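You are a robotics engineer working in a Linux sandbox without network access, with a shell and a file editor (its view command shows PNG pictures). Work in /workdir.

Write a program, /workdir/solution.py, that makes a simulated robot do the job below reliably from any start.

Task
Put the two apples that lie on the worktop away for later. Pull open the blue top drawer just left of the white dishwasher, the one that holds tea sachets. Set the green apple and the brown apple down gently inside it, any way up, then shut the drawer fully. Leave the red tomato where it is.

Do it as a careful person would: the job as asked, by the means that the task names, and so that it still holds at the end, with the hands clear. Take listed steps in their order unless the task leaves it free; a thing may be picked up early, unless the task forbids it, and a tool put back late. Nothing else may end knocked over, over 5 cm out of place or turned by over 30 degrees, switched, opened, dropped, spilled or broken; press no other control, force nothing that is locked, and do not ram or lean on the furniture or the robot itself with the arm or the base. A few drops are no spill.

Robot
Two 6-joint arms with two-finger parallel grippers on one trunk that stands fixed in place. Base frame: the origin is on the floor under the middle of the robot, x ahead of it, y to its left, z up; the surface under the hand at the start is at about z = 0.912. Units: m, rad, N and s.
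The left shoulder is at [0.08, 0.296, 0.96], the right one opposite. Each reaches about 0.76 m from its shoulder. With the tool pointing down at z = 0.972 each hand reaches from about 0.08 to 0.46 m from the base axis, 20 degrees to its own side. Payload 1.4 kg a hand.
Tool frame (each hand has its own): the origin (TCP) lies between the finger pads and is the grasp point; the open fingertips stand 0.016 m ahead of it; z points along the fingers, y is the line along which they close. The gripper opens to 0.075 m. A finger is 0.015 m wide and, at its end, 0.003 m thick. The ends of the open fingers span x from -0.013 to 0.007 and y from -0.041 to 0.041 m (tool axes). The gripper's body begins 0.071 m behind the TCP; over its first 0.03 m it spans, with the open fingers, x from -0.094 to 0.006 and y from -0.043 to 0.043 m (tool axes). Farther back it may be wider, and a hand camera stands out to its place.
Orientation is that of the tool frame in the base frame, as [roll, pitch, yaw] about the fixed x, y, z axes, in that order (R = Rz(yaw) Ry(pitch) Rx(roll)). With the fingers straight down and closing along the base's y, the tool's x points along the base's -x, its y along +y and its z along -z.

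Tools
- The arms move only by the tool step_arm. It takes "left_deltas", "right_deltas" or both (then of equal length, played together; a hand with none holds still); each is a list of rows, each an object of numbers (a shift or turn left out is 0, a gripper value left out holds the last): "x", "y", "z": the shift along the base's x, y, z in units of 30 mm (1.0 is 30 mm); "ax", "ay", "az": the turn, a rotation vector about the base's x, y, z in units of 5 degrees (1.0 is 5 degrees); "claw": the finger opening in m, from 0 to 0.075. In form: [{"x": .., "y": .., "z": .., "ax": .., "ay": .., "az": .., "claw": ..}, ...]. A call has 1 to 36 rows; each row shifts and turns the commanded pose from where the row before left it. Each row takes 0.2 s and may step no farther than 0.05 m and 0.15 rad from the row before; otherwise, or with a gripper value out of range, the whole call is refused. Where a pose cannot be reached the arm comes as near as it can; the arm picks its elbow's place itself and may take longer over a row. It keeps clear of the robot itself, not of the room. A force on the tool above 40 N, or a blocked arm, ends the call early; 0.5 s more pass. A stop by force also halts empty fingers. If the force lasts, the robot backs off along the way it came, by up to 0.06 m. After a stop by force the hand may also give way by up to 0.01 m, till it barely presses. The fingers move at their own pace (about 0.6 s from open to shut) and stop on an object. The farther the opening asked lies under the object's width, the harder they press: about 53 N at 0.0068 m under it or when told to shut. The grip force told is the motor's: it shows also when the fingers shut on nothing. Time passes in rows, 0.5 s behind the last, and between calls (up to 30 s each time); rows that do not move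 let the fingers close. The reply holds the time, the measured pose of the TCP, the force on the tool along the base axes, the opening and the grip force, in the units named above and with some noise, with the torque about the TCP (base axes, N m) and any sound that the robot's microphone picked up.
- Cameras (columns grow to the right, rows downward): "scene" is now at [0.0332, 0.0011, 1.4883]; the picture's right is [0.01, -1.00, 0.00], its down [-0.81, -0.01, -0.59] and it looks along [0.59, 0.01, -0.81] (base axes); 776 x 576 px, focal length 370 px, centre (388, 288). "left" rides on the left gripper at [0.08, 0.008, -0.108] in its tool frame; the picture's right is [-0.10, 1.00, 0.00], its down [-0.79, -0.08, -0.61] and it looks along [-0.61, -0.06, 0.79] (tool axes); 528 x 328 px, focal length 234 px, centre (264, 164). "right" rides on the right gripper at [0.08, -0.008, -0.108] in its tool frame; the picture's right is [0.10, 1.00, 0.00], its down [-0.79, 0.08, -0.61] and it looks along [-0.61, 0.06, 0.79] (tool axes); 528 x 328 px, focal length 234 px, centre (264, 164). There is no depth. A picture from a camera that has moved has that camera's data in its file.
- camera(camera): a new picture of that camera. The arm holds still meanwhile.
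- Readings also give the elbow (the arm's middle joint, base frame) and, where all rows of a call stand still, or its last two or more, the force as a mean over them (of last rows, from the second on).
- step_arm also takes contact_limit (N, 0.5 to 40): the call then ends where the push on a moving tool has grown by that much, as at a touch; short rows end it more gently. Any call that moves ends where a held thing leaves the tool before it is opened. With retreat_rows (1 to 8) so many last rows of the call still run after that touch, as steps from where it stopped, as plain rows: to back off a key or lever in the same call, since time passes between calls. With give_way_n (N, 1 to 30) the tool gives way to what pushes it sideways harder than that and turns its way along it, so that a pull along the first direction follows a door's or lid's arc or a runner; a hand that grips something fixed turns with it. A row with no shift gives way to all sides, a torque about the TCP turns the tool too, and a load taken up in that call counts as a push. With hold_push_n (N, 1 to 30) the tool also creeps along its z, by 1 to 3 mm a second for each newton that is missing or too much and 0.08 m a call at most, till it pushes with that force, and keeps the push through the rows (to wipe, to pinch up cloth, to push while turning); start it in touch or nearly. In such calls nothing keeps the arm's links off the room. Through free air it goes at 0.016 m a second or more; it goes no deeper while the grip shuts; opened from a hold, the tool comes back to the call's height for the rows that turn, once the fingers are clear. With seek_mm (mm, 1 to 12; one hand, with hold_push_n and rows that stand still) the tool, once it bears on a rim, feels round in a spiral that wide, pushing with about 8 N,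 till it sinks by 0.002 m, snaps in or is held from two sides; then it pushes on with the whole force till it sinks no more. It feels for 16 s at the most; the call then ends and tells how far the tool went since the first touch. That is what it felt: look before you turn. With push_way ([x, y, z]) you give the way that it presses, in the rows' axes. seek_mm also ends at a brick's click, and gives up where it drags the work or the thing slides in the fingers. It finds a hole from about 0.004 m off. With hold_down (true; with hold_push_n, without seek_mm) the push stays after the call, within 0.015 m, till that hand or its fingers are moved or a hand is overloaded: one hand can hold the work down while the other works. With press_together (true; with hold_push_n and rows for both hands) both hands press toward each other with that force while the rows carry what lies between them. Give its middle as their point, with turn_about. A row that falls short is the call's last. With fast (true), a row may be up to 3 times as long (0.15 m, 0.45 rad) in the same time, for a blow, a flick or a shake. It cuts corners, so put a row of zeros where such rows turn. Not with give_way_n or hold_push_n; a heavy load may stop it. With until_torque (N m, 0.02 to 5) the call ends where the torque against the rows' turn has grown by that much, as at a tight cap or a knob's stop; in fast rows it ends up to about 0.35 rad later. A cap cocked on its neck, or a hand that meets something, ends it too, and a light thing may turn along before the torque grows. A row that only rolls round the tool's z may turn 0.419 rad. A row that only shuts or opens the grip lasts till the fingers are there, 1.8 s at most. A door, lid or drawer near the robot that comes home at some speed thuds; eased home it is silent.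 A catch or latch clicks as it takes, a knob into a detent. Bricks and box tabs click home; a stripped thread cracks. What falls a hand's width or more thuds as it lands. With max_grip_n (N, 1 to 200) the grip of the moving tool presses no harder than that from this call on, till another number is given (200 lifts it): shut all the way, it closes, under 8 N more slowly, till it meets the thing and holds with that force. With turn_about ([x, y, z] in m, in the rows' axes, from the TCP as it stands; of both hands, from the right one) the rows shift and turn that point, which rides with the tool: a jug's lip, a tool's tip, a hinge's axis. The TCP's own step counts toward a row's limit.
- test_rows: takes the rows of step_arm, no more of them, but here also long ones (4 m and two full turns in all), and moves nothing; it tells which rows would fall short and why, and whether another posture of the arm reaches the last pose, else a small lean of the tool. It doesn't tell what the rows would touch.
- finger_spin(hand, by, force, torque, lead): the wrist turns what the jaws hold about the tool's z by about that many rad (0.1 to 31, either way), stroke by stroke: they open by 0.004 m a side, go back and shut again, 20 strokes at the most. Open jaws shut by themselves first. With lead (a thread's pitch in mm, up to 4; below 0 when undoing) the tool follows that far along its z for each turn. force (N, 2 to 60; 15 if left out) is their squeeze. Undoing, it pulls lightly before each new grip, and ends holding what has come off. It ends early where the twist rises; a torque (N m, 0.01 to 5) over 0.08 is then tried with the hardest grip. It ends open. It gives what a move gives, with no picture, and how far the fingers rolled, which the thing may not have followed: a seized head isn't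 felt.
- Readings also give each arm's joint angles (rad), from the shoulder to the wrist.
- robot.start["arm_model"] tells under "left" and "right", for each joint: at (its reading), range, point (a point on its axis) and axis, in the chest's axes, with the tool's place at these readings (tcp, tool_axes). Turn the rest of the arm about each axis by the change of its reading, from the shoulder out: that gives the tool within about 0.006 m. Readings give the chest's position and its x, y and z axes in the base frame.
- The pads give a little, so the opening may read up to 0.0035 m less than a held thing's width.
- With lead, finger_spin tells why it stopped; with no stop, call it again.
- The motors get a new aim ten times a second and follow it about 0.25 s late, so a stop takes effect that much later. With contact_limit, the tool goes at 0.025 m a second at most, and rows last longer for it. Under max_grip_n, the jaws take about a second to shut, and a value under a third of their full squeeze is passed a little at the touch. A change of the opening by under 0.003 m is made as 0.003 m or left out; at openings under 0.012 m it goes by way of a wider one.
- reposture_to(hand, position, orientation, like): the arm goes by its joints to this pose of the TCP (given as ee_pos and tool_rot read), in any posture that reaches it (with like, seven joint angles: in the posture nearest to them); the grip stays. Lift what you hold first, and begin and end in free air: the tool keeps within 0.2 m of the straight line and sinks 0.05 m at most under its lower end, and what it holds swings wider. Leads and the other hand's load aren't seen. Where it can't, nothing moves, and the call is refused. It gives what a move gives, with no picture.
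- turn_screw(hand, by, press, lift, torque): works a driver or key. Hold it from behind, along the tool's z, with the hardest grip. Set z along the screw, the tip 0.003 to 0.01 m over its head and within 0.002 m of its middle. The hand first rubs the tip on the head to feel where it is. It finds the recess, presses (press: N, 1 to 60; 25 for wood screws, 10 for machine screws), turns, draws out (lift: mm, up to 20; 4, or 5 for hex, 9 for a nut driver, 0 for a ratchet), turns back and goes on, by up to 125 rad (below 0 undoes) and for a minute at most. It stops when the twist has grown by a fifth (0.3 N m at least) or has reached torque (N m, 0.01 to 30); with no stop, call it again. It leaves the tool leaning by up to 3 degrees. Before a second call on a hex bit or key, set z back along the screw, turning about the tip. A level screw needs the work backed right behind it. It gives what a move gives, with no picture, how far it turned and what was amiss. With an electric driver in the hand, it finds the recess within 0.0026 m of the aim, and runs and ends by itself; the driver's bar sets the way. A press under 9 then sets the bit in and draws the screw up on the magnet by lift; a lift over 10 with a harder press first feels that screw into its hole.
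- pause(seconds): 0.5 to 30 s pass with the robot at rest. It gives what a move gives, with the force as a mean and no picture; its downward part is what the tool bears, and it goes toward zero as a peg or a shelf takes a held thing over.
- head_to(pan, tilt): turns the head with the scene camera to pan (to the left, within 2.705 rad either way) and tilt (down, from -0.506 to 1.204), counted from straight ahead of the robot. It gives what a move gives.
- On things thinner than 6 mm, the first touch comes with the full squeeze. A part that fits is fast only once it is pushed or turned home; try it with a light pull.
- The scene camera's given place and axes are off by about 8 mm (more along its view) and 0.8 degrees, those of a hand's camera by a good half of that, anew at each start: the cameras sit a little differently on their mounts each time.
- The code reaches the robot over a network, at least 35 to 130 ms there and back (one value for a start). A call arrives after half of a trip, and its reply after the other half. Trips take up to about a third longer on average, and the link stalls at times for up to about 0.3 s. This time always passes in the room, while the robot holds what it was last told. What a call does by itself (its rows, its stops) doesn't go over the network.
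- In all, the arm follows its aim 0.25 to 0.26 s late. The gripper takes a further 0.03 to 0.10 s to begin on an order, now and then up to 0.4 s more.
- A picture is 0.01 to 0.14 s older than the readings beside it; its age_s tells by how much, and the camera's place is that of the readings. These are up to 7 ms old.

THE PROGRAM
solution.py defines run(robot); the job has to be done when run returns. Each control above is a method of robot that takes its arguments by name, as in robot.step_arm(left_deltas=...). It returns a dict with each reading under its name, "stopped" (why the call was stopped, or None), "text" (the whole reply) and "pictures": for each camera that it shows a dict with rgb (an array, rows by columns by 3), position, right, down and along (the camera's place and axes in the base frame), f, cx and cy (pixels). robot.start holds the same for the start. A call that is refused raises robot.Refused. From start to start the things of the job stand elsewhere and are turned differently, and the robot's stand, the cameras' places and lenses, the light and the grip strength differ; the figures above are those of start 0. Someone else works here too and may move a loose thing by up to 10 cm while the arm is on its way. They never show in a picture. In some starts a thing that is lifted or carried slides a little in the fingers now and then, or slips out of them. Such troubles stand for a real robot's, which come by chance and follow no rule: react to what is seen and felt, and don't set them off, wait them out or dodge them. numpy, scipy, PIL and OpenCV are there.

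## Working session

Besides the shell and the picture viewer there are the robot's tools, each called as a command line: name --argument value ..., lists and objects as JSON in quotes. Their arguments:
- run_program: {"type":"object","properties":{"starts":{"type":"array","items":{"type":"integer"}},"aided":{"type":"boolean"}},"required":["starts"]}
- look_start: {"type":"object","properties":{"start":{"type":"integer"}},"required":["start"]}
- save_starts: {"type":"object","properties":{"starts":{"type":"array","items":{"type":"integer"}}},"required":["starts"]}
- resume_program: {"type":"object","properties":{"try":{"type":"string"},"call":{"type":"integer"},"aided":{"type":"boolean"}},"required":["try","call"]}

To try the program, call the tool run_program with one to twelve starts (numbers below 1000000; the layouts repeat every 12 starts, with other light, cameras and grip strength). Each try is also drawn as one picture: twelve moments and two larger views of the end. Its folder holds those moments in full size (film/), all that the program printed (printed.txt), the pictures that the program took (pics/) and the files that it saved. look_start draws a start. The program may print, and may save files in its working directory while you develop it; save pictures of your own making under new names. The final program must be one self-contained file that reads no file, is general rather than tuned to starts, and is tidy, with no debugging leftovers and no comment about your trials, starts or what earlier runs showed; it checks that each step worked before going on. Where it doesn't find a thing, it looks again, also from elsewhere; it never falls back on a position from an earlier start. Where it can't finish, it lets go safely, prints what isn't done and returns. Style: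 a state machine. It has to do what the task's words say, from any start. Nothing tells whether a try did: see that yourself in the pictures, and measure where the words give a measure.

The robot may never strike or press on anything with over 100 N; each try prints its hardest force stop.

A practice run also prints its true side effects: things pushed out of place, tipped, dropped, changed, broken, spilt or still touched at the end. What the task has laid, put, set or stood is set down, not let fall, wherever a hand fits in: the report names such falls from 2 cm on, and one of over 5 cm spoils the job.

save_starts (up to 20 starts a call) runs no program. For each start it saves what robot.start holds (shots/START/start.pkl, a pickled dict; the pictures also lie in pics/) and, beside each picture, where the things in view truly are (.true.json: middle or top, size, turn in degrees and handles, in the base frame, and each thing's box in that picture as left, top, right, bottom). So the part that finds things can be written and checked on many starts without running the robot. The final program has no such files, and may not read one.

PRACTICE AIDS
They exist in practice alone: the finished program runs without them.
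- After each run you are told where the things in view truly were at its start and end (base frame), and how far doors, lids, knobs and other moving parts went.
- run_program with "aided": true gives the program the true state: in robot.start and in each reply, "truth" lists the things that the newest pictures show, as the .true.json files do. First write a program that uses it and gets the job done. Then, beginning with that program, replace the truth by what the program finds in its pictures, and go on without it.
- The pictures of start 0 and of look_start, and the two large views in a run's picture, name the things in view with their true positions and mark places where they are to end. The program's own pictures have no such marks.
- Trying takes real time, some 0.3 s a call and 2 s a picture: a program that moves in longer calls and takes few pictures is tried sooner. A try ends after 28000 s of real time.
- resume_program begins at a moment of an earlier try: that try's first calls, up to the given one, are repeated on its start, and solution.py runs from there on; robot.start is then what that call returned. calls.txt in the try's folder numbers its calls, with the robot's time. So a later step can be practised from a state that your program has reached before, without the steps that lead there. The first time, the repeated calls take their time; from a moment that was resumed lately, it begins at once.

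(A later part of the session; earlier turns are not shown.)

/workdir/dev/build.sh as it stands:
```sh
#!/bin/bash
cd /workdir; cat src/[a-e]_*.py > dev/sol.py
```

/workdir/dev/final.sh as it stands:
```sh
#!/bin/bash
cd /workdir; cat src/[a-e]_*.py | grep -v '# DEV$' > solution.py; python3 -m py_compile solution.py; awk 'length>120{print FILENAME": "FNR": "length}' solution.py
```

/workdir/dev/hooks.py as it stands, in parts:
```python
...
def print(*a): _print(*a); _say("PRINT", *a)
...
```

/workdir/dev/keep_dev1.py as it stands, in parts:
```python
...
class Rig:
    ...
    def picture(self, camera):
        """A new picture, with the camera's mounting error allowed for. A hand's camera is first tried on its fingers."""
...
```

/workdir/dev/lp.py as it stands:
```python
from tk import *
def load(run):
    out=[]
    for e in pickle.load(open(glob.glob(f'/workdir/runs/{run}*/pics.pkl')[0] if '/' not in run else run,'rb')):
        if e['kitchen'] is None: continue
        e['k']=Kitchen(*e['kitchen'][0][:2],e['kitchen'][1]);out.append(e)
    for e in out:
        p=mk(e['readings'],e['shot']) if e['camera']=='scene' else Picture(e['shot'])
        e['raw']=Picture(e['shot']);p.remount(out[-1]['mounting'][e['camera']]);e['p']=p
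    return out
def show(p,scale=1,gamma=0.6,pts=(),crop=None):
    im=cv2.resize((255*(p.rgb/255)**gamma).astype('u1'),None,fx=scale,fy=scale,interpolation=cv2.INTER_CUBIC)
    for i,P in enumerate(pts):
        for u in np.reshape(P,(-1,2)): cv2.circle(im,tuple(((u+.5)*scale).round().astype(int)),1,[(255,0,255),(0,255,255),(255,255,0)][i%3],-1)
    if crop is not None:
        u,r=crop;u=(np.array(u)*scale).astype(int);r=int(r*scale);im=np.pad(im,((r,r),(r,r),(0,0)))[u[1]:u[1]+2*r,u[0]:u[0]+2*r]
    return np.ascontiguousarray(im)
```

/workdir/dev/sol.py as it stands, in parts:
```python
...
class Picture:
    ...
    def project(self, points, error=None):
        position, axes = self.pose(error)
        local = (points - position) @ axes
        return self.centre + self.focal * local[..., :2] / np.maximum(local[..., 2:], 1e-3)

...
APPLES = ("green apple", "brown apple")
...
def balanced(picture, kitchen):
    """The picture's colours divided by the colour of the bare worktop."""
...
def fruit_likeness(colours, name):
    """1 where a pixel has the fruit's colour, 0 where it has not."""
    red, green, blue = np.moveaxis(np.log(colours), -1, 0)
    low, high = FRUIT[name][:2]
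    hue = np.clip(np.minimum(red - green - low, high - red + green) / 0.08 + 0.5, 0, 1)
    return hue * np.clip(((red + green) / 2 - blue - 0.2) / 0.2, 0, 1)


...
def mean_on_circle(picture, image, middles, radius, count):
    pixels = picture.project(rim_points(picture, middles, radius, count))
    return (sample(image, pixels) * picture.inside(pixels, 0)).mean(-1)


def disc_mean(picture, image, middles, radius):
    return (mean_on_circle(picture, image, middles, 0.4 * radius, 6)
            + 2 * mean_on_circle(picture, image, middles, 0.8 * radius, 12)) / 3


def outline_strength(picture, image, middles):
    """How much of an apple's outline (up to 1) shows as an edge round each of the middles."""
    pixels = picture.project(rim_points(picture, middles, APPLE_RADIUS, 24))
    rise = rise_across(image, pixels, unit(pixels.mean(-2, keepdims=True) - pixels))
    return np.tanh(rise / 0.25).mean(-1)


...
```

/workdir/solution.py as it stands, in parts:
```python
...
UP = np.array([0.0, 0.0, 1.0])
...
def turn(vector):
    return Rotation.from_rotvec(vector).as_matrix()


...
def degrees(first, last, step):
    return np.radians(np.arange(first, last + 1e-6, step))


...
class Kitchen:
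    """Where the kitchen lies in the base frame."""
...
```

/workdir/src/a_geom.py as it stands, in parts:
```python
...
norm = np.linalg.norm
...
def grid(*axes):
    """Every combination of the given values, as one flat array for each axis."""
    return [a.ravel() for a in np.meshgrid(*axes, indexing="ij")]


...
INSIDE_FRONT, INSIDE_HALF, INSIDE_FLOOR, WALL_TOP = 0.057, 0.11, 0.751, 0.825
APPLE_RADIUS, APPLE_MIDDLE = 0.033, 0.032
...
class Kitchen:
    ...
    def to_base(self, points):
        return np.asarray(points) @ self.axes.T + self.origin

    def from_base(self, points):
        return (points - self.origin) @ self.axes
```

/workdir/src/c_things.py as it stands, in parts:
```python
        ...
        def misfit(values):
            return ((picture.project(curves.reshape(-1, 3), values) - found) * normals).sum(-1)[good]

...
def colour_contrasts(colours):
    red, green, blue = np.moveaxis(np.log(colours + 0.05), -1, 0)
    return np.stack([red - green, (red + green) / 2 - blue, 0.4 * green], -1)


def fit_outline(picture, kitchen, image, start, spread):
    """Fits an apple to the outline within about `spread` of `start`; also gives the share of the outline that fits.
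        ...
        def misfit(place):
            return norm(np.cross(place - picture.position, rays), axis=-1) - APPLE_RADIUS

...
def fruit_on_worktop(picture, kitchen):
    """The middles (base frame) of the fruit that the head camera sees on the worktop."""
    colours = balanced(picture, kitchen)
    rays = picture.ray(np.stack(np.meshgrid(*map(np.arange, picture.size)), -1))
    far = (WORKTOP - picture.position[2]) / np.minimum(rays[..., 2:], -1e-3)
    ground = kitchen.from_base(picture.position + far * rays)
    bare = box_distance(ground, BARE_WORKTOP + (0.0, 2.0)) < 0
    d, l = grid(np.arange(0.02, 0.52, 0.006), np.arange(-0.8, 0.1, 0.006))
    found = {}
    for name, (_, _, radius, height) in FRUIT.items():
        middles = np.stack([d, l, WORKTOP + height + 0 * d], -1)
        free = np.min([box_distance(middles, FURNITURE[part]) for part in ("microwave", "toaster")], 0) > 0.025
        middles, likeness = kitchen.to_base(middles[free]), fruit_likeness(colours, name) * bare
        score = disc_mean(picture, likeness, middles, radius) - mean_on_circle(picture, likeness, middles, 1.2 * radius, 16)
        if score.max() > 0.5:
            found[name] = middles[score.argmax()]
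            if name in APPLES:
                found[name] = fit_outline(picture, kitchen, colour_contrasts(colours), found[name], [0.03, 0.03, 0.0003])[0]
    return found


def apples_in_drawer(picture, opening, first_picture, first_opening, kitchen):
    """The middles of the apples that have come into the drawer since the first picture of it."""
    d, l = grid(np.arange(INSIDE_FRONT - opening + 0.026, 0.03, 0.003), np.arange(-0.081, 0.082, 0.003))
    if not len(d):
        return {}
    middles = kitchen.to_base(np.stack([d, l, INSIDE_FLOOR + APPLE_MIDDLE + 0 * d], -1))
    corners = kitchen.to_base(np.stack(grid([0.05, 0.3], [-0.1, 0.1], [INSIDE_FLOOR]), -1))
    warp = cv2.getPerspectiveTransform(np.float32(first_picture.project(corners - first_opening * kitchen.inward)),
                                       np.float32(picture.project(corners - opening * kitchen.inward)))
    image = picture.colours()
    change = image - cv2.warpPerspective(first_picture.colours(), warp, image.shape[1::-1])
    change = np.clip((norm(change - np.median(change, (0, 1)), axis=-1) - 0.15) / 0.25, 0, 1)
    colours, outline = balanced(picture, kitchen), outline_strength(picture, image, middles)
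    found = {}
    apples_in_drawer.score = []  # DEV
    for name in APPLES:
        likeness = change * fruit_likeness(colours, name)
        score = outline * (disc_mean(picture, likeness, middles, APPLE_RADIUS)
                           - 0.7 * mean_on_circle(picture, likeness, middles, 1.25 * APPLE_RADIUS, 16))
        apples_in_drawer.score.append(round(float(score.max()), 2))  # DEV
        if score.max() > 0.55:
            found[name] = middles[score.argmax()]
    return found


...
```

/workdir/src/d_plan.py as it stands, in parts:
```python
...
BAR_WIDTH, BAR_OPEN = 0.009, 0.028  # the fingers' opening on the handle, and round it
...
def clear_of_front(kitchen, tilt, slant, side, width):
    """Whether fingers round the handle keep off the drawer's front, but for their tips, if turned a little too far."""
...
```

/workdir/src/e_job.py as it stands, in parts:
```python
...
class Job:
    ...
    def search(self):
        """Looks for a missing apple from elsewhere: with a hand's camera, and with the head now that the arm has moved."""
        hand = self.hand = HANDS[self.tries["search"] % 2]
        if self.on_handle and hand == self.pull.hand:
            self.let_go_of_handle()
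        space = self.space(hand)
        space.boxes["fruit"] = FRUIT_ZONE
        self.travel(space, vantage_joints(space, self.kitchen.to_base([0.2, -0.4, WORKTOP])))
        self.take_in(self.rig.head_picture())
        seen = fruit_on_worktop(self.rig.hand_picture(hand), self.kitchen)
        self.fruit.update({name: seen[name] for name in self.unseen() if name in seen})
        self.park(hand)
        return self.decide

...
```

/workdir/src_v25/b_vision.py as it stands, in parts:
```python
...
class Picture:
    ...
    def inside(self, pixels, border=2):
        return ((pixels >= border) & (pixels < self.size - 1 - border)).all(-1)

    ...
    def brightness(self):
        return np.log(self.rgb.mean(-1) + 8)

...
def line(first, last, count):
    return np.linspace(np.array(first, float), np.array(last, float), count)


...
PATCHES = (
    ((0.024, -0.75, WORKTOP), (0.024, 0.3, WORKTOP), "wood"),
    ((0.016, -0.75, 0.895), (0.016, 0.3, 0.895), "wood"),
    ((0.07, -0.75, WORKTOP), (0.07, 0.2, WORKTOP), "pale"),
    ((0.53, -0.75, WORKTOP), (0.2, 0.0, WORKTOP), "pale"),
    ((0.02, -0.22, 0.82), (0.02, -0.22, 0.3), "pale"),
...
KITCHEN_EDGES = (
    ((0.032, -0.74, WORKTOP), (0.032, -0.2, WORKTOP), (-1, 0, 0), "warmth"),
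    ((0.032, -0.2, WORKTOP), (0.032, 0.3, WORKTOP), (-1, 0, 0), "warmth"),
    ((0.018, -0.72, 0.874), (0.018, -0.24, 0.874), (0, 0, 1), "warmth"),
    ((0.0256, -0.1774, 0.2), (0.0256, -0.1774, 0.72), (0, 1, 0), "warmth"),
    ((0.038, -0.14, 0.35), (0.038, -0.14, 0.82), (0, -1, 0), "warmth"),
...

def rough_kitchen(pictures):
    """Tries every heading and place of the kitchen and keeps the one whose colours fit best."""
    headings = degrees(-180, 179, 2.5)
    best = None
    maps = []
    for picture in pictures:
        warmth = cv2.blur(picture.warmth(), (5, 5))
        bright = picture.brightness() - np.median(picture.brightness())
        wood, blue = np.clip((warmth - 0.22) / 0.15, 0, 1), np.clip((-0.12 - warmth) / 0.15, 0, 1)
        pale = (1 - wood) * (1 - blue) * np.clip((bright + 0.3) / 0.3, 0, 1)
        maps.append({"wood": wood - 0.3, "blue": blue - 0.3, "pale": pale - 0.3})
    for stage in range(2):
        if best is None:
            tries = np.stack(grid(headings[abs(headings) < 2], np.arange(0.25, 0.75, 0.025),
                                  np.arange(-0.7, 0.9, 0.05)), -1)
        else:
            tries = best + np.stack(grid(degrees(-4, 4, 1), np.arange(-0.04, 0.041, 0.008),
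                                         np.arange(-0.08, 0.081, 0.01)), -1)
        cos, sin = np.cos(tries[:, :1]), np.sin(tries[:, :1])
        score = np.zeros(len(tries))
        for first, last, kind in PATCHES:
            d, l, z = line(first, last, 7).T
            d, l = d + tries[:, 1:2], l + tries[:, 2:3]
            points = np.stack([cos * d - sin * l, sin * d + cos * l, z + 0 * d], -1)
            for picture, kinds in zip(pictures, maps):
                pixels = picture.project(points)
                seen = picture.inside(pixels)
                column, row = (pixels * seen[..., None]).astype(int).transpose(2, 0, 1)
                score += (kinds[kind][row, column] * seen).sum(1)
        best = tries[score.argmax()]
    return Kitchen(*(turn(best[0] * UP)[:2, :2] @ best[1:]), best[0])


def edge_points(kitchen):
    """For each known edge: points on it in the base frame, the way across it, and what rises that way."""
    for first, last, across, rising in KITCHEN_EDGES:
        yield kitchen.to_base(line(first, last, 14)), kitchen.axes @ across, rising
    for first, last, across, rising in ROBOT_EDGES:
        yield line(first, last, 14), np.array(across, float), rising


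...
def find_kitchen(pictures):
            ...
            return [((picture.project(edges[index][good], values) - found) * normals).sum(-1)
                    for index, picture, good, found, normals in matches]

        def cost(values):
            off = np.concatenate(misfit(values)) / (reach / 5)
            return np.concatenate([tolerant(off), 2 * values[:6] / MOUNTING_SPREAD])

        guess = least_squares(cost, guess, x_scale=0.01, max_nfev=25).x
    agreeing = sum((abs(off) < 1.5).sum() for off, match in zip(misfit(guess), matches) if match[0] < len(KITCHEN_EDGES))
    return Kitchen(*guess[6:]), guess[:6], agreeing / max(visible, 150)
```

```bash
cd /workdir && cat src/a_geom.py src/d_plan.py
```

```text
"""Puts the two apples into the tea drawer and shuts it.

The job is a state machine (class Job, at the end). It rests on a model of the arms, a model of the
kitchen's fixed furniture whose place is found in the head camera's pictures, and on the hand cameras,
which guide the last part of every reach.

Kitchen axes: the origin is on the floor under the shut drawer's handle; `d` points into the cabinets,
`l` to the left along them, `z` up. Units are m, rad, N and s.
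"""
import cv2
import numpy as np
from scipy.ndimage import map_coordinates
from scipy.optimize import least_squares
from scipy.spatial.transform import Rotation

UP = np.array([0.0, 0.0, 1.0])
norm = np.linalg.norm


def unit(v):
    return v / norm(v, axis=-1, keepdims=True)


def turn(vector):
    return Rotation.from_rotvec(vector).as_matrix()


def turn_between(first, second):
    return Rotation.from_matrix(second @ first.T).as_rotvec()


def grid(*axes):
    """Every combination of the given values, as one flat array for each axis."""
    return [a.ravel() for a in np.meshgrid(*axes, indexing="ij")]


def degrees(first, last, step):
    return np.radians(np.arange(first, last + 1e-6, step))


def tool_axes(heading, dip, roll):
    """Orientation of a tool that points `dip` below the horizontal; at roll 0 its camera is underneath."""
    heading, dip, roll = np.broadcast_arrays(heading, dip, roll)
    z = np.stack([np.cos(heading) * np.cos(dip), np.sin(heading) * np.cos(dip), -np.sin(dip)], -1)
    x = np.stack([-np.cos(heading) * np.sin(dip), -np.sin(heading) * np.sin(dip), -np.cos(dip)], -1)
    x = np.cos(roll)[..., None] * x + np.sin(roll)[..., None] * np.cross(z, x)
    return np.stack([x, np.cross(z, x), z], -1)


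# ---------------------------------------------------------------------------------------------- arms

HANDS = ("left", "right")
MOUNT = {"left": np.array([0.06, 0.3, 0.96]), "right": np.array([0.06, -0.3, 0.96])}
SHOULDER_OUT, UPPER_ARM, FOREARM, FOREARM_BEND, WRIST = 0.02, 0.264, 0.2523, 0.2402, 0.0738
WRIST_TO_TCP, CAMERA_WAY = np.array([0.044, 0.0, 0.1666]), np.array([-0.61, 0.0, 0.79])  # in the tool frame
# Joints: swivel, shoulder, elbow, wrist pitch, wrist yaw, roll.
JOINT_LOW = np.array([-2.5, -1.5, 0.3, -1.536, -1.536, -2.059])
JOINT_HIGH = np.array([2.5, 2.05, 3.0, 1.536, 1.536, 2.059])
OPEN = 0.075
# The readings are true at the home posture. Away from it they are off by the arm's lean and by its errors: the six
# joints' offsets and a small shift. These are their usual values, and how much they differ from that.
HOME, LEAN = np.array([0.0, 0.14, 2.065, 0.935, 0.0, 0.0]), turn([0.0, -0.0205, 0.0])
USUAL_ERRORS = np.append(np.radians([0.0, 1.1, -0.2, 0.7, 0.0, 0.0]), [0.0, 0.0, -0.0015])
ERROR_SPREAD = np.append(np.radians([0.5, 0.4, 0.5, 2.8, 1.8, 3.0]), [0.002, 0.002, 0.002])
# The plate that carries the arms, the mast and the head: boxes in the base frame.
TRUNK = ((-0.076, 0.16, -0.423, 0.423, 0.84, 0.873), (-0.06, 0.02, -0.04, 0.04, 0.0, 1.5),
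         (-0.08, 0.08, -0.09, 0.09, 1.42, 1.6))


def other(hand):
    return HANDS[1 - HANDS.index(hand)]


def chain_joints(position, axes):
    """Inverse kinematics from an arm's mount. Gives the joints and how much farther the arm could still stretch."""
    wrist = position - axes @ WRIST_TO_TCP
    x, z = axes[..., 0], axes[..., 2]
    swivel = np.arctan2(wrist[..., 1], wrist[..., 0])
    out = np.stack([np.cos(swivel), np.sin(swivel), 0 * swivel], -1)
    pitch = np.arctan2((z * out).sum(-1), z[..., 2]) % (2 * np.pi)
    yaw = np.arcsin(np.clip((z * np.cross(UP, out)).sum(-1), -1, 1))
    under = np.cos(pitch)[..., None] * out - np.sin(pitch)[..., None] * UP
    roll = np.arctan2((np.cross(under, x) * z).sum(-1), (under * x).sum(-1))
    far = np.hypot(wrist[..., 0], wrist[..., 1]) - SHOULDER_OUT - WRIST * np.sin(pitch)
    high = wrist[..., 2] - WRIST * np.cos(pitch)
    span = np.hypot(far, high)
    bend = np.arccos(np.clip((span ** 2 - UPPER_ARM ** 2 - FOREARM ** 2) / (2 * UPPER_ARM * FOREARM), -1, 1))
    shoulder = np.arctan2(far, high) - np.arctan2(FOREARM * np.sin(bend), UPPER_ARM + FOREARM * np.cos(bend))
    elbow = bend + FOREARM_BEND
    joints = np.stack([swivel, shoulder, elbow, pitch - shoulder - elbow, yaw, roll], -1)
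    return joints, UPPER_ARM + FOREARM - span


def joint_room(joints):
    return np.minimum(joints - JOINT_LOW, JOINT_HIGH - joints).min(-1)


def chain_links(joints):
    """Forward kinematics from an arm's mount: TCP, tool axes and the middles of the spheres that cover the arm."""
    swivel, shoulder, elbow, wrist_pitch, yaw, roll = np.moveaxis(joints[..., None], -2, 0)
    out = np.concatenate([np.cos(swivel), np.sin(swivel), 0 * swivel], -1)

    def way(angle):
        return np.sin(angle) * out + np.cos(angle) * UP

    pitch = shoulder + elbow + wrist_pitch
    root = SHOULDER_OUT * out
    knee = root + UPPER_ARM * way(shoulder)
    hump = knee + 0.06 * way(shoulder + elbow - np.pi / 2)
    joint = knee + FOREARM * way(shoulder + elbow - FOREARM_BEND)
    wrist = joint + WRIST * way(pitch)
    under = way(pitch + np.pi / 2)
    z = np.cos(yaw) * way(pitch) + np.sin(yaw) * np.cross(UP, out)
    x = np.cos(roll) * under + np.sin(roll) * np.cross(z, under)
    axes = np.stack([x, np.cross(z, x), z], -1)
    spheres = [root + (knee - root) * k for k in (0.35, 0.6, 0.8, 1.0)]
    spheres += [hump + (joint - hump) * k for k in (0.0, 0.2, 0.4, 0.6, 0.8, 1.0)]
    spheres += [joint - 0.045 * under, wrist - 0.065 * under, wrist - 0.03 * under]
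    return wrist + axes @ WRIST_TO_TCP, axes, np.stack(spheres, -2)


ARM_RADII = np.array([0.04, 0.04, 0.055, 0.068, 0.075, 0.067, 0.055, 0.048, 0.045, 0.048, 0.042, 0.042, 0.036])


def hand_spheres(width):
    """Spheres (x, y, z, radius) in the tool frame that cover the fingers, the body and the camera."""
    spheres = []
    sections = ((0.014, -0.009, 0.003), (0.002, -0.018, 0.005), (-0.012, -0.027, 0.008), (-0.026, -0.037, 0.014),
                (-0.04, -0.048, 0.022), (-0.053, -0.065, 0.027), (-0.066, -0.092, 0.03))
    for z, back, thick in sections:
        for x in np.linspace(back + 0.002, 0.005, 2 + int(-back / 0.025)):
            spheres += [(x, side * (width / 2 + thick - 0.002), z, 0.002) for side in (-1, 1)]
    spheres += [(x, y, -0.086, 0.016) for x in (-0.079, -0.044, -0.009) for y in (-0.03, 0.0, 0.03)]
    spheres += [(-0.044, 0.0, z, 0.034) for z in (-0.115, -0.14, -0.165)]
    spheres += [(x, 0.0, -0.113, 0.01) for x in (0.0, 0.017, 0.034, 0.051, 0.068)]
    spheres += [(0.087, 0.0, -0.114, 0.021)]
    return np.array(spheres)


class Arm:
    """Links an arm's joint readings to poses in the base frame: true ones given its errors, else those it reads."""

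    def __init__(self, hand, errors=None):
        self.hand = hand
        self.errors, self.lean = (np.zeros(9), np.eye(3)) if errors is None else (errors, LEAN)
        astray = self.lean @ chain_links(HOME + self.errors[:6])[0] - chain_links(HOME)[0]
        self.mount = MOUNT[hand] - astray + self.errors[6:]

    def pose(self, joints):
        tcp, axes, _ = chain_links(joints + self.errors[:6])
        return self.mount + tcp @ self.lean.T, self.lean @ axes

    def joints_for(self, tcp, axes):
        """The joints for a pose, and how much farther the arm could still stretch."""
        joints, slack = chain_joints((tcp - self.mount) @ self.lean, self.lean.T @ axes)
        return joints - self.errors[:6], slack

    def body(self, joints, width, held=None):
        """Middles and radii of all spheres of the arm; the last is an apple, if one is `held` (tool frame)."""
        tcp, axes, links = chain_links(joints + self.errors[:6])
        spheres = hand_spheres(width)
        if held is not None:
            spheres = np.vstack([spheres, np.append(held, APPLE_RADIUS)])
        middles = np.concatenate([links, tcp[..., None, :] + spheres[:, :3] @ np.swapaxes(axes, -1, -2)], -2)
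        return self.mount + middles @ self.lean.T, np.concatenate([ARM_RADII, spheres[:, 3]])


# ------------------------------------------------------------------------------------------- kitchen

WORKTOP, WORKTOP_EDGE = 0.912, 0.016
HANDLE, BAR_HALF = np.array([0.0, 0.0, 0.786]), 0.055
FRONT, FRONT_TOP, FRONT_BOTTOM, FRONT_HALF = 0.028, 0.84, 0.727, 0.14
INSIDE_FRONT, INSIDE_HALF, INSIDE_FLOOR, WALL_TOP = 0.057, 0.11, 0.751, 0.825
APPLE_RADIUS, APPLE_MIDDLE = 0.033, 0.032

# Boxes: d from, d to, l from, l to, z from, z to.
FURNITURE = {
    "worktop": (WORKTOP_EDGE, 1.0, -3.0, 1.0, 0.873, WORKTOP),
    "board": (0.032, 1.0, -0.13, 0.13, 0.847, 0.873),
    "dishwasher": (0.005, 1.0, -3.0, -0.165, 0.0, 0.88),
    "cupboard": (-0.005, 1.0, -0.165, 1.0, 0.0, 0.69),
    "next drawer": (-0.005, 1.0, 0.15, 1.0, 0.0, 0.84),
    "frame": (0.045, 1.0, -0.17, 0.17, 0.0, 0.88),
    "pantry": (-0.64, -0.362, 0.042, 1.0, 0.0, 2.5),
    "margin at the pantry's corner": (-0.45, -0.352, 0.027, 1.0, 0.0, 0.9),
    "pantry handle": (-0.585, -0.445, 0.003, 0.05, 1.203, 1.223),
    "fridge": (-1.5, -0.64, -0.05, 1.0, 0.0, 2.5),
    "side wall": (-1.0, 1.0, 0.5, 1.0, 0.0, 2.5),
    "back wall": (0.57, 1.0, -3.0, 1.0, 0.0, 2.5),
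    "shelf": (0.28, 1.0, -0.48, 1.0, 1.23, 2.5),
    "microwave": (0.13, 1.0, 0.02, 1.0, 0.9, 1.22),
    "microwave corner": (0.04, 1.0, 0.25, 1.0, 0.9, 1.22),
    "toaster": (0.3, 1.0, -0.18, 0.05, 0.9, 1.12),
    "tap": (0.3, 1.0, -1.5, -0.95, 0.9, 1.4),
    "sink rim": (0.05, 1.0, -1.7, -0.79, 0.9, 0.928),
    "table": (-1.5, -0.3, -3.0, -1.15, 0.0, 0.95),
}


def drawer_boxes(opening):
    """The drawer's parts when it stands open by so much."""
    front, back = FRONT - opening, 0.1
    return {
        "front": (front, front + 0.019, -FRONT_HALF, FRONT_HALF, FRONT_BOTTOM, FRONT_TOP),
        "inner front": (front, INSIDE_FRONT - opening, -0.12, 0.12, 0.74, WALL_TOP),
        "right wall": (front, back, -0.12, -INSIDE_HALF, 0.74, WALL_TOP),
        "left wall": (front, back, INSIDE_HALF, 0.12, 0.74, WALL_TOP),
        "floor": (front, back, -0.12, 0.12, 0.74, INSIDE_FLOOR),
        "handle": (front - 0.033, front, -0.055, 0.055, 0.781, 0.791),
    }


def box_distance(points, box):
    """Signed distance from points to a box."""
    gaps = [np.maximum(box[2 * k] - points[..., k], points[..., k] - box[2 * k + 1]) for k in range(3)]
    outside = np.sqrt(sum(np.maximum(g, 0) ** 2 for g in gaps))
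    return outside + np.minimum(np.maximum(np.maximum(gaps[0], gaps[1]), gaps[2]), 0)


class Kitchen:
    """Where the kitchen lies in the base frame."""

    def __init__(self, x, y, heading):
        self.origin = np.array([x, y, 0.0])
        self.heading = heading
        self.axes = turn(heading * UP)
        self.inward, self.leftward = self.axes[:, 0], self.axes[:, 1]

    def to_base(self, points):
        return np.asarray(points) @ self.axes.T + self.origin

    def from_base(self, points):
        return (points - self.origin) @ self.axes


# ------------------------------------------------------------------------------------------ planning

HELD = np.array([-0.005, 0.0, -0.002])  # where an apple's middle is held, in the tool frame
BAR_WIDTH, BAR_OPEN = 0.009, 0.028  # the fingers' opening on the handle, and round it
BAR_DEPTH = 0.003  # how far behind the TCP the handle is held
AMPLE = 0.06  # clearances are not told apart beyond this
HANDLE_STAND_OFF, HANDLE_BACK_OFF = 0.095, 0.04
LEAST_PULL, FAIR_PULL, FULL_PULL = 0.14, 0.21, 0.28


class Space:
    """What one arm has to keep clear of: furniture, the drawer, the robot itself, and balls (x, y, z, radius)."""

    def __init__(self, arm, kitchen, opening, balls):
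        self.arm, self.kitchen = arm, kitchen
        self.boxes = {**FURNITURE, **({} if opening is None else drawer_boxes(opening))}
        self.balls = np.array(balls, np.float32).reshape(-1, 4)

    def clearance(self, joints, width, held=None, resting=False):
        """The arm's least distance from anything. If `resting`, the fingertips may come near what lies under them."""
        middles, radii = self.arm.body(joints, width, held)
        middles, radii = middles.astype(np.float32), radii.astype(np.float32)
        tips = np.concatenate([0 * ARM_RADII, hand_spheres(width)[:, 2] > -0.03, [] if held is None else [1]])
        least = np.full(middles.shape[:-1], AMPLE, np.float32)
        for points, boxes in ((self.kitchen.from_base(middles).astype(np.float32), self.boxes),
                              (middles, dict(enumerate(TRUNK)))):
            low, high = points.reshape(-1, 3).min(0) - 2 * AMPLE, points.reshape(-1, 3).max(0) + 2 * AMPLE
            for name, box in boxes.items():
                if (low < box[1::2]).all() and (high > box[::2]).all():
                    leave = 0.04 * tips if resting and name in ("worktop", "floor") else 0
                    least = np.minimum(least, box_distance(points, box) - radii + leave)
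        for ball in self.balls:
            if (low < ball[:3]).all() and (high > ball[:3]).all():
                least = np.minimum(least, norm(middles - ball[:3], axis=-1) - radii - ball[3])
        for root, radius in ((self.arm.mount - 0.04 * UP, 0.05), (middles[..., :1, :], 0.04),
                             (middles[..., 1:2, :], 0.04)):
            own = norm(middles[..., 9:, :] - root, axis=-1) - radii[9:] - radius
            least[..., 9:] = np.minimum(least[..., 9:], own)
        return least.min(-1)

    def merit(self, tcp, axes, backs, width, spare=0.004, **options):
        """For each pose, how far the hand may be off, there and at each of `backs` from it, before the arm touches
        something or has less than `spare` left to stretch.

        Cramped joints count a little against a pose; out of reach it has minus infinity."""
        solved = [self.arm.joints_for(tcp + back, axes) for back in backs]
        room = np.min([joint_room(joints) for joints, _ in solved], 0)
        slack = np.min([slack for _, slack in solved], 0)
        reached = (room > 0.07) & (slack > 0.004)
        merit = np.full(reached.shape, -np.inf)
        if reached.any():
            merit[reached] = np.min([self.clearance(joints[reached], width, **options) for joints, _ in solved], 0)
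        return np.minimum(np.minimum(merit, slack - spare), 0.04) - 0.03 * np.maximum(0.25 - room, 0)


def route(space, start, goal, width, held=None):
    """A smooth path in the joints that keeps clear, or None. A held apple is kept low, and not over the floor."""
    random = np.random.default_rng(0)
    count = int(np.clip(abs(goal - start).max() / 0.05, 16, 50))
    along = np.linspace(0, 1, count)[:, None]
    waves = np.sin(np.pi * along * [1, 2, 3])
    ends = space.clearance(np.array([start, goal]), width, held)
    needed = np.minimum(0.012, np.minimum(ends[0] + 0.1 * along[:, 0], ends[1] + 0.1 * along[::-1, 0]) - 0.004)
    wanted = 0.05 if held is None else 0.03
    for boldness in (0.15, 0.4, 0.8):
        mean, spread = np.zeros((3, 6)), boldness * np.array([[1.0], [0.5], [0.25]]) * np.ones(6)
        for _ in range(8):
            bends = mean + spread * random.standard_normal((70, 3, 6))
            bends[0] = mean
            paths = start + along * (goal - start) + waves @ bends
            clear = space.clearance(paths, width, held)
            tcp = space.arm.pose(paths)[0]
            room = np.minimum(joint_room(paths), paths[..., 2] - 0.45)
            cramped = np.maximum(min(0.1, room[0, 0], room[0, -1]) - room, 0).max(1)
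            short = np.maximum(needed - clear, 0).max(1)
            cost = (norm(np.diff(paths, axis=1), axis=-1).sum(1) * 0.2 + norm(np.diff(tcp, axis=1), axis=-1).sum(1)
                    + 2000 * (np.maximum(wanted - clear, 0) ** 2).mean(1) + 100 * short + 20 * cramped)
            if held is not None:
                d, l, z = np.moveaxis(space.kitchen.from_base(tcp), -1, 0)
                over_floor = np.clip(np.minimum(0.07 - d, -0.07 - l), 0, 0.06)
                cost += 10 * (np.maximum(z - WORKTOP - 0.06, 0) + over_floor).mean(1)
            order = cost.argsort()
            best = order[0]
            if best == 0 and clear[0].min() >= min(wanted, ends.min()) and cramped[0] == 0:
                break
            mean, spread = bends[best], 0.5 * spread + 0.4 * bends[order[:8]].std(0)
        if short[best] == 0 and cramped[best] < 0.03:
            return paths[best]
    return None


def rest_joints(space, joints, eye, watched):
    """A posture near `joints`, well clear of everything, that hides the watched points least from the eye."""
    swivel, shoulder, elbow, pitch = grid(np.arange(-1.8, 1.81, 0.2), [-0.9, -0.6, -0.3, 0.0],
                                          [1.4, 1.8, 2.2], [2.2, 2.6, 3.0])
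    postures = np.stack([swivel, shoulder, elbow, pitch - shoulder - elbow, 0 * swivel, 0 * swivel], -1)
    postures = np.vstack([joints, postures[joint_room(postures) > 0.15]])
    middles, radii = space.arm.body(postures, OPEN)
    hidden = np.array([screened(eye, watched, each, radii + 0.02).mean() for each in middles])
    cost = 10 * hidden + 60 * (AMPLE - space.clearance(postures, OPEN)) + 0.1 * norm(postures - joints, axis=-1)
    return postures[cost.argmin()]


def handle_grips(kitchen, tilt, slant, side):
    """Tool axes for a grip on the bar: tilted down about the bar, slanted along it, camera to one side."""
    ahead = np.cos(tilt)[:, None] * kitchen.inward - np.sin(tilt)[:, None] * UP
    closing = (np.sin(tilt)[:, None] * kitchen.inward + np.cos(tilt)[:, None] * UP) * side[:, None]
    fingers = np.cos(slant)[:, None] * ahead + np.sin(slant)[:, None] * kitchen.leftward
    return np.stack([np.cross(closing, fingers), closing, fingers], -1)


def clear_of_front(kitchen, tilt, slant, side, width):
    """Whether fingers round the handle keep off the drawer's front, but for their tips, if turned a little too far."""
    spheres = hand_spheres(width)
    spheres = spheres[spheres[:, 2] < -0.02]
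    axes = handle_grips(kitchen, tilt + 0.04, slant + 0.06 * side, side)
    middles = HANDLE + (spheres[:, :3] + [0, 0, BAR_DEPTH]) @ np.swapaxes(axes, -1, -2) @ kitchen.axes
    return (box_distance(middles, drawer_boxes(0)["front"]) > spheres[:, 3]).all(-1)


class Pull:
    """How far one hand can pull the drawer, where it holds the bar, and how its wrist turns on the way."""

    def __init__(self, space):
        kitchen = space.kitchen
        options = np.array(grid(degrees(20, 75, 5), degrees(-35, 40, 5), [1, -1], [-0.024, -0.018, -0.012, 0.012]))
        tilt, slant, side, shift = options[:, clear_of_front(kitchen, *options[:3], BAR_WIDTH)]
        axes, holds = handle_grips(kitchen, tilt, slant, side), HANDLE + bar_points(shift)
        openings = np.arange(0, FULL_PULL + 0.001, 0.01)
        change = np.hypot(tilt - tilt[:, None], slant - slant[:, None])
        same = (side == side[:, None]) & (shift == shift[:, None])
        turning = np.where(same & (change < 0.1), 0.3 * change, np.inf)
        askance = 1 - np.cos(tilt) * np.cos(0.45 - side * slant)
        total, sources, ends = None, [], []
        for opening in openings:
            tcp = kitchen.to_base(holds) - opening * kitchen.inward + BAR_DEPTH * axes[..., 2]
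            merit = space.merit(tcp, axes, [0], BAR_WIDTH)
            cost = np.where(merit > 0.012, 15 * (0.04 - merit) ** 2, np.inf)
            back = HANDLE_STAND_OFF if total is None else HANDLE_BACK_OFF
            free = space.merit(tcp, axes, [0, -back * axes[..., 2]], BAR_OPEN)
            free = np.where(free > 0.008, 0.04 - free, np.inf)
            if total is None:
                total = cost + free + np.where(clear_of_front(kitchen, tilt, slant, side, BAR_OPEN), 0.05 * askance, np.inf)
            else:
                sources.append((total + turning).argmin(1))
                total = (total + turning).min(1) + cost
            ends.append(total + free - 4 * opening - 6 * min(opening, FAIR_PULL))
        last, grip = np.unravel_index(np.argmin(ends), np.shape(ends))
        grips = [grip]
        for source in sources[:last][::-1]:
            grips.insert(0, source[grips[0]])
        self.hand, self.kitchen, self.hold, self.length = space.arm.hand, kitchen, holds[grip], openings[last]
        self.openings, self.tilts, self.slants, self.side = openings[:last + 1], tilt[grips], slant[grips], side[grip]

    def pose(self, opening):
        """The TCP and the tool axes of the hand on the handle."""
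        tilt, slant = (np.interp([opening], self.openings, angles) for angles in (self.tilts, self.slants))
        axes = handle_grips(self.kitchen, tilt, slant, np.array([self.side]))[0]
        return self.kitchen.to_base(self.hold - [opening, 0, 0]) + BAR_DEPTH * axes[:, 2], axes


def apple_grips(arm, middle):
    """Tool axes worth trying for a grip on an apple there: the fingers close nearly level."""
    bearing = np.arctan2(*(middle - arm.mount)[1::-1])
    heading, dip, roll = grid(degrees(-45, 45, 15), degrees(10, 85, 5), degrees(-105, 105, 15))
    axes = tool_axes(bearing + heading, dip, roll)
    return axes[abs(axes[:, 2, 1]) < 0.22]


def vantage_joints(space, watched):
    """A posture in which the hand's camera looks down on the watched point."""
    tcp = space.arm.mount + 0.3 * unit((watched - space.arm.mount) * [1, 1, 0]) + 0.15 * UP
    axes = apple_grips(space.arm, tcp)
    facing = axes @ CAMERA_WAY @ unit(watched - tcp)
    return space.arm.joints_for(tcp, axes[(space.merit(tcp, axes, [0], OPEN) + 0.05 * facing).argmax()])[0]


def lifting_way(axes):
    """The way a hand leaves a place and comes to it with an apple: up, and a little back."""
    return unit(UP - 0.3 * axes[..., 2] * [1, 1, 0])


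def hover_length(middle):
    """How far back along the lifting way an apple from there is at its carrying height."""
    return max(0.035, WORKTOP + APPLE_MIDDLE - middle[2])


def stand_offs(axes):
    """Where the hand stops to look on its way to an apple, counted from where it grips."""
    return [0.015 * UP - 0.085 * axes[..., 2], -0.045 * axes[..., 2], -0.022 * axes[..., 2]]


def pick_merits(space, middle, axes=None):
    axes = apple_grips(space.arm, middle) if axes is None else axes
    backs = stand_offs(axes)[:2] + [0, 0.035 * lifting_way(axes)]
    return axes, space.merit(middle - axes @ HELD, axes, backs, OPEN, spare=0.012, resting=True)


def put_merits(space, middle, held=HELD):
    axes = apple_grips(space.arm, middle)
    backs = [part * hover_length(middle) * lifting_way(axes) for part in (0, 0.3, 1)]
    return axes, space.merit(middle - axes @ held, axes, backs, OPEN, held=held, resting=True)


def tilt_between(first, second):
    """By how much an apple taken with each of the first tool axes is tilted at each of the second."""
    return np.arccos(np.clip(first[:, 2] @ second[:, 2].T, -1, 1))


def drawer_spot(space, opening, last, held=HELD):
    """The best place for an apple in the drawer and its merit; unless it is the last, room is left for another."""
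    d, l = grid(np.arange(INSIDE_FRONT - opening + 0.05, -0.02, 0.02), np.arange(-0.06, 0.061, 0.02))
    spots = space.kitchen.to_base(np.stack([d, l, INSIDE_FLOOR + APPLE_MIDDLE + 0 * d], -1))
    if not len(spots):
        return None, -np.inf
    merits = np.array([put_merits(space, spot, held)[1].max() for spot in spots])
    if last:
        return spots[merits.argmax()], merits.max()
    apart = norm(spots - spots[:, None], axis=-1)
    pairs = np.minimum(np.minimum(merits, merits[:, None]), apart - 2 * APPLE_RADIUS - 0.015)
    first, second = np.unravel_index((pairs + 0.1 * (merits + merits[:, None])).argmax(), pairs.shape)
    farther = max(first, second, key=lambda k: norm(spots[k] - space.arm.mount))
    return spots[farther], pairs[first, second]


def corner_joints(space, start, goal, held):
    """The joints for a held apple low over the worktop behind the drawer, on its way there; None if out of reach."""
    for d, l in ((0.07, -0.06), (0.06, -0.09), (0.04, -0.1), (0.03, -0.07)):
        corner = space.kitchen.to_base([d, l, WORKTOP + APPLE_MIDDLE + 0.025])
        grips = apple_grips(space.arm, corner)
        merits = space.merit(corner - grips @ held, grips, [0], OPEN, held=held, resting=True)
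        if merits.max() > ROOMY:
            joints = space.arm.joints_for(corner - grips @ held, grips)[0]
            detour = norm(joints - start, axis=-1) + norm(joints - goal, axis=-1)
            return joints[(np.minimum(merits, 0.025) - 0.02 * detour - (merits < ROOMY)).argmax()]
    return None


def relay_spot(giver, taker):
    """The best place on the worktop for one hand to leave an apple for the other, and its merit."""
    d, l = grid([0.06, 0.08, 0.11, 0.15], np.arange(-0.6, -0.05, 0.03))
    spots = giver.kitchen.to_base(np.stack([d, l, WORKTOP + APPLE_MIDDLE + 0 * d], -1))
    merits = np.array([min(put_merits(giver, spot)[1].max(), pick_merits(taker, spot)[1].max()) for spot in spots])
    best = (merits + 0.1 * np.minimum(d, 0.11)).argmax()
    return spots[best], merits[best]
```

```bash
cd /workdir && dev/build.sh && cat > dev/t20.py <<'EOF'
from lp import *
def variant(picture, opening, first_picture, first_opening, kitchen, mode):
    d, l = grid(np.arange(INSIDE_FRONT - opening + 0.026, 0.03, 0.003), np.arange(-0.081, 0.082, 0.003))
    if not len(d): return {}
    middles = kitchen.to_base(np.stack([d, l, INSIDE_FLOOR + APPLE_MIDDLE + 0 * d], -1))
    corners = kitchen.to_base(np.stack(grid([0.05, 0.3], [-0.1, 0.1], [INSIDE_FLOOR]), -1))
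    warp = cv2.getPerspectiveTransform(np.float32(first_picture.project(corners - first_opening * kitchen.inward)),
                                       np.float32(picture.project(corners - opening * kitchen.inward)))
    image = picture.colours()
    change = image - cv2.warpPerspective(first_picture.colours(), warp, image.shape[1::-1])
    change = change - np.median(change, (0, 1))
    if mode>=1:
        change = change - np.minimum(change.mean(-1, keepdims=True), 0)
    change = np.clip((norm(change, axis=-1) - 0.15) / 0.25, 0, 1)
    colours, outline = balanced(picture, kitchen), outline_strength(picture, image, middles)
    if mode>=2:
        change = change*np.clip((colours[...,:2].mean(-1)-0.2)/0.15,0,1)
    found = {}
    for name in APPLES:
        likeness = change * fruit_likeness(colours, name)
        score = outline * (disc_mean(picture, likeness, middles, APPLE_RADIUS)
                           - 0.7 * mean_on_circle(picture, likeness, middles, 1.25 * APPLE_RADIUS, 16))
        found[name] = middles[score.argmax()], score.max()
    return found
res={m:{n:([],[]) for n in APPLES} for m in range(3)}
for run in sorted(glob.glob('/workdir/runs/02[3456]_*/pics.pkl')):
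    E=[e for e in load(run) if e['camera']=='scene' and 'look' in e['tag'].split()[1] or e['tag'].split()[1]=='search' and e['camera']=='scene']
    first=None
    for e in E:
        if 'toaster drawer' not in e['truth']: continue
        k=e['k'];op=0.211-k.from_base(np.array(e['truth']['toaster drawer']['centre']))[0]
        if op<0.14: continue
        if first is None: first=e['p'],op; continue
        tr={('green apple' if n.startswith('green') else 'brown apple'):np.array(t['centre']) for n,t in e['truth'].items() if 'apple' in n}
        out=[]
        for m in range(3):
            f=variant(e['p'],op,*first,k,m)
            for n in APPLES:
                ins=n in tr and tr[n][2]<0.85
                res[m][n][ins].append(round(float(f[n][1]),2) if not ins or norm(f[n][0]-tr[n])<0.02 else -1)
for m in res:
    for n in APPLES: print(m,n,'false',sorted(res[m][n][0])[-8:],'true',sorted(res[m][n][1])[:14])
EOF
cd dev && python3 t20.py
```

```text
Traceback (most recent call last):
  File "/workdir/dev/t20.py", line 40, in <module>
    res[m][n][ins].append(round(float(f[n][1]),2) if not ins or norm(f[n][0]-tr[n])<0.02 else -1)
    ~~~~~~~~~^^^^^
TypeError: tuple indices must be integers or slices, not numpy.bool
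```

```bash
cd /workdir/dev && sed -i 's/\[ins\]\.append/[int(ins)].append/' t20.py && python3 t20.py
```

```text
0 green apple false [0.03, 0.06, 0.13, 0.14, 0.14, 0.16, 0.2, 0.31] true [0.71, 0.73, 0.74, 0.79, 0.81, 0.81, 0.82, 0.86, 0.86, 0.97, 0.98, 0.99, 0.99, 0.99]
0 brown apple false [0.5, 0.51, 0.52, 0.52, 0.53, 0.53, 0.54, 0.55] true [0.59, 0.63, 0.64, 0.66, 0.7, 0.75, 0.75, 0.77, 0.79, 0.83, 0.85, 0.87]
1 green apple false [0.01, 0.02, 0.04, 0.05, 0.05, 0.06, 0.09, 0.11] true [0.89, 0.91, 0.92, 0.93, 0.93, 0.93, 0.95, 0.95, 0.97, 0.97, 0.98, 0.99, 0.99, 0.99]
1 brown apple false [0.22, 0.23, 0.24, 0.24, 0.24, 0.24, 0.27, 0.28] true [0.69, 0.74, 0.78, 0.87, 0.89, 0.91, 0.91, 0.93, 0.94, 0.96, 0.96, 0.97]
2 green apple false [0.01, 0.02, 0.02, 0.04, 0.04, 0.05, 0.05, 0.05] true [0.64, 0.79, 0.79, 0.79, 0.79, 0.82, 0.83, 0.84, 0.87, 0.88, 0.89, 0.9, 0.92, 0.92]
2 brown apple false [0.09, 0.1, 0.1, 0.1, 0.11, 0.12, 0.12, 0.16] true [0.3, 0.79, 0.87, 0.89, 0.96, 0.98, 0.99, 0.99, 0.99, 1.0, 1.0, 1.0]
```

```bash
cd /workdir && python3 - <<'EOF'
import re
def sub(f,a,b):
    s=open(f).read(); assert s.count(a)==1,(f,a,s.count(a)); open(f,'w').write(s.replace(a,b))
c='src/c_things.py'
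sub(c,'''    change = np.clip((norm(change - np.median(change, (0, 1)), axis=-1) - 0.15) / 0.25, 0, 1)
''','''    change -= np.median(change, (0, 1))
    shadow = np.minimum(change.mean(-1, keepdims=True), 0)
    change = np.clip((norm(change - shadow, axis=-1) - 0.15) / 0.25, 0, 1)
''')
sub(c,"        if score.max() > 0.55:\n            found[name] = middles[score.argmax()]\n    return found","        if score.max() > 0.5:\n            found[name] = middles[score.argmax()]\n    return found")
sub(c,'''        score = disc_mean(picture, likeness, middles, radius) - mean_on_circle(picture, likeness, middles, 1.2 * radius, 16)
        if score.max() > 0.5:
            found[name] = middles[score.argmax()]
            if name in APPLES:
                found[name] = fit_outline(picture, kitchen, colour_contrasts(colours), found[name], [0.03, 0.03, 0.0003])[0]
''','''        score = (disc_mean(picture, likeness, middles, radius)
                 - mean_on_circle(picture, likeness, middles, 1.2 * radius, 16))
        if score.max() > 0.5:
            middle = middles[score.argmax()]
            if name in APPLES:
                middle = fit_outline(picture, kitchen, colour_contrasts(colours), middle, [0.03, 0.03, 0.0003])[0]
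            found[name] = middle
''')
sub(c,'"""The middles (base frame) of the fruit that the head camera sees on the worktop."""','"""The middles (base frame) of the fruit that a picture from above shows on the worktop."""')
sub('src/b_vision.py','''    agreeing = sum((abs(off) < 1.5).sum() for off, match in zip(misfit(guess), matches) if match[0] < len(KITCHEN_EDGES))
''','''    agreeing = sum((abs(off) < 1.5).sum() for off, match in zip(misfit(guess), matches)
                   if match[0] < len(KITCHEN_EDGES))
''')
sub('src/d_plan.py','''                total = cost + free + np.where(clear_of_front(kitchen, tilt, slant, side, BAR_OPEN), 0.05 * askance, np.inf)
''','''                takeable = clear_of_front(kitchen, tilt, slant, side, BAR_OPEN)
                total = cost + free + np.where(takeable, 0.05 * askance, np.inf)
''')
sub('src/e_job.py','''"""Looks for a missing apple from elsewhere: with a hand's camera, and with the head now that the arm has moved."""''','''"""Looks for a missing apple from elsewhere: with a hand's camera, and with the head past the moved arm."""''')
EOF
dev/final.sh; python3 -m pyflakes solution.py 2>&1 | head; cd /tmp && python3 -c "import runpy; runpy.run_path('/workdir/solution.py')"; cd /workdir; python3 - <<'EOF'
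import ast,re
s=open('solution.py').read();t=ast.parse(s)
names=set()
for n in ast.walk(t):
    if isinstance(n,(ast.FunctionDef,ast.ClassDef)): names.add(n.name)
    if isinstance(n,ast.Name) and isinstance(n.ctx,ast.Store): names.add(n.id)
    if isinstance(n,ast.Attribute) and isinstance(n.ctx,ast.Store): names.add(n.attr)
print([n for n in names if len(re.findall(r'\b'+n+r'\b',s))<2])
EOF
wc solution.py; grep -n "#" solution.py | cut -c1-140
```

```text
python3.13: No module named pyflakes
['stage']
 1654 10080 84574 solution.py
50:# ---------------------------------------------------------------------------------------------- arms
55:WRIST_TO_TCP, CAMERA_WAY = np.array([0.044, 0.0, 0.1666]), np.array([-0.61, 0.0, 0.79])  # in the tool frame
56:# Joints: swivel, shoulder, elbow, wrist pitch, wrist yaw, roll.
60:# The readings are true at the home posture. Away from it they are off by the arm's lean and by its errors: the six
61:# joints' offsets and a small shift. These are their usual values, and how much they differ from that.
65:# The plate that carries the arms, the mast and the head: boxes in the base frame.
168:# ------------------------------------------------------------------------------------------- kitchen
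176:# Boxes: d from, d to, l from, l to, z from, z to.
236:# ------------------------------------------------------------------------------------------ pictures
346:# ------------------------------------------------------------------------------- finding the kitchen
348:# Patches of even colour (from, to, kind), for the rough search.
364:# Straight edges: from, to, a way across the edge, and what rises that way. The kitchen's, then the robot's.
468:# ------------------------------------------------------------------- a hand camera's mounting error
470:# The two outline curves of a finger as its hand's camera sees them (tool frame, y counted from the pad).
507:# ------------------------------------------------------------------------------------- finding fruit
511:# For each fruit: the range of its log(red / green) against the worktop's, its radius and its middle's height.
675:# -------------------------------------------------------------------------------- finding the drawer
772:# ------------------------------------------------------------------------------------------ planning
774:HELD = np.array([-0.005, 0.0, -0.002])  # where an apple's middle is held, in the tool frame
775:BAR_WIDTH, BAR_OPEN = 0.009, 0.028  # the fingers' opening on the handle, and round it
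776:BAR_DEPTH = 0.003  # how far behind the TCP the handle is held
777:AMPLE = 0.06  # clearances are not told apart beyond this
1020:# -------------------------------------------------------------------------------------------- moving
1158:# ------------------------------------------------------------------------------------------- the job
1162:FRUIT_ZONE = (WORKTOP_EDGE, 0.6, -0.8, 0.0, 0.9, WORKTOP + 0.07)  # kept out of where the fruit may not all be known
1163:APPLE_GRIP, HANDLE_GRIP = 30, 200  # N; the second is as hard as the fingers can
1165:ROOMY, TIGHT = 0.007, -0.004  # merits: good enough, and the least that is tried
1187:        # The drawer: how far it is open, where the hand on its handle aims, and how far off that hand reads.
1191:        # The fruit: middles on the worktop, and those in the drawer as they lie with it shut.
1193:        # The hand at work, and what it does with an apple.
1211:    # ---- what the states share
1354:    # ---- the states
1519:        # With the head's view blocked, only the apple's height is known well enough to correct the arm by.
```

```bash
cd /workdir && python3 - <<'EOF'
s=open('src/b_vision.py').read()
a=s.index('def rough_kitchen');b=s.index('def edge_points')
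new='''def rough_kitchen(pictures):
    """Tries every heading and place of the kitchen and keeps the one whose colours fit best."""
    maps = []
    for picture in pictures:
        warmth = cv2.blur(picture.warmth(), (5, 5))
        bright = picture.brightness() - np.median(picture.brightness())
        wood, blue = np.clip((warmth - 0.22) / 0.15, 0, 1), np.clip((-0.12 - warmth) / 0.15, 0, 1)
        pale = (1 - wood) * (1 - blue) * np.clip((bright + 0.3) / 0.3, 0, 1)
        maps.append({"wood": wood - 0.3, "blue": blue - 0.3, "pale": pale - 0.3})

    def best_of(*values):
        tries = np.stack(grid(*values), -1)
        cos, sin = np.cos(tries[:, :1]), np.sin(tries[:, :1])
        score = np.zeros(len(tries))
        for first, last, kind in PATCHES:
            d, l, z = line(first, last, 7).T
            d, l = d + tries[:, 1:2], l + tries[:, 2:3]
            points = np.stack([cos * d - sin * l, sin * d + cos * l, z + 0 * d], -1)
            for picture, kinds in zip(pictures, maps):
                pixels = picture.project(points)
                seen = picture.inside(pixels)
                column, row = (pixels * seen[..., None]).astype(int).transpose(2, 0, 1)
                score += (kinds[kind][row, column] * seen).sum(1)
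        return tries[score.argmax()]

    heading, ahead, aside = best_of(degrees(-112.5, 112.5, 2.5), np.arange(0.25, 0.75, 0.025),
                                    np.arange(-0.7, 0.9, 0.05))
    heading, ahead, aside = best_of(heading + degrees(-4, 4, 1), ahead + np.arange(-0.04, 0.041, 0.008),
                                    aside + np.arange(-0.08, 0.081, 0.01))
    return Kitchen(*(turn(heading * UP)[:2, :2] @ [ahead, aside]), heading)


'''
open('src/b_vision.py','w').write(s[:a]+new+s[b:])
EOF
dev/build.sh && cd dev && python3 tk.py 2>&1 | cut -c1-170 | head -12; cd .. && dev/final.sh && cp solution.py dev/final_v27.py && rm -rf src_v27 && cp -r src src_v27
```

```text
24 rough [-0.0134 -0.0364] 0.0 fine [-0.0003 -0.0011] 0.06 err [ 4. -2. -5.] [ 0.37 -0.42 -0.23] 0.96 1.7 1.9
25 rough [-0.008  -0.0248] 1.5 fine [ 0.0012 -0.0002] 0.05 err [-5.  3.  5.] [0.26 0.41 0.76] 0.97 1.4 2.0
26 rough [-0.0136 -0.0366] 0.0 fine [-0.0003 -0.0011] 0.11 err [-1. -5. -7.] [ 0.74 -0.59  0.35] 0.98 1.6 2.0
29 rough [-0.0212  0.0077] -1.0 fine [-0.0001 -0.0012] -0.02 err [-2. -8. 19.] [ 0.9  -0.09 -0.46] 0.96 1.5 2.1
30 rough [-0.0088  0.0194] -0.5 fine [ 0.0002 -0.0006] 0.12 err [2. 4. 0.] [ 0.23 -0.08 -0.44] 0.99 1.5 2.0
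34 rough [0.0118 0.0071] -1.0 fine [ 0.0003 -0.0003] -0.08 err [ 1. -0. -4.] [-1.   -0.39 -0.18] 0.99 1.5 2.0
0 rough [ 0.0116 -0.0364] 0.0 fine [ 0.0042 -0.0062] 0.23 err [0. 1. 6.] [-0.59 -0.65  0.51] 0.73 0.4 0.7
1 rough [0.0111 0.0017] 1.0 fine [ 0.0012 -0.001 ] 0.03 err [  1.   1. -13.] [-0.36 -0.42  0.32] 0.74 0.5 0.7
2 rough [-0.0136 -0.0266] 0.0 fine [-0.0015  0.0059] -0.45 err [ 0.  1. -8.] [ 0.7  -0.35 -0.54] 0.76 0.5 0.7
3 rough [ 0.0109 -0.0262] 0.0 fine [ 0.0029 -0.0033] -0.07 err [0. 1. 2.] [-0.46 -0.77 -0.03] 0.78 0.4 0.6
4 rough [-0.0014 -0.0402] -0.5 fine [ 0.0049 -0.0042] -0.1 err [ 0. -1. -8.] [ 0.04 -0.37 -0.24] 0.79 0.4 0.7
5 rough [-0.014  0.014] 0.0 fine [-0.0003  0.001 ] 0.03 err [-1.  0.  6.] [0.17 0.33 0.13] 0.79 0.4 0.6
```

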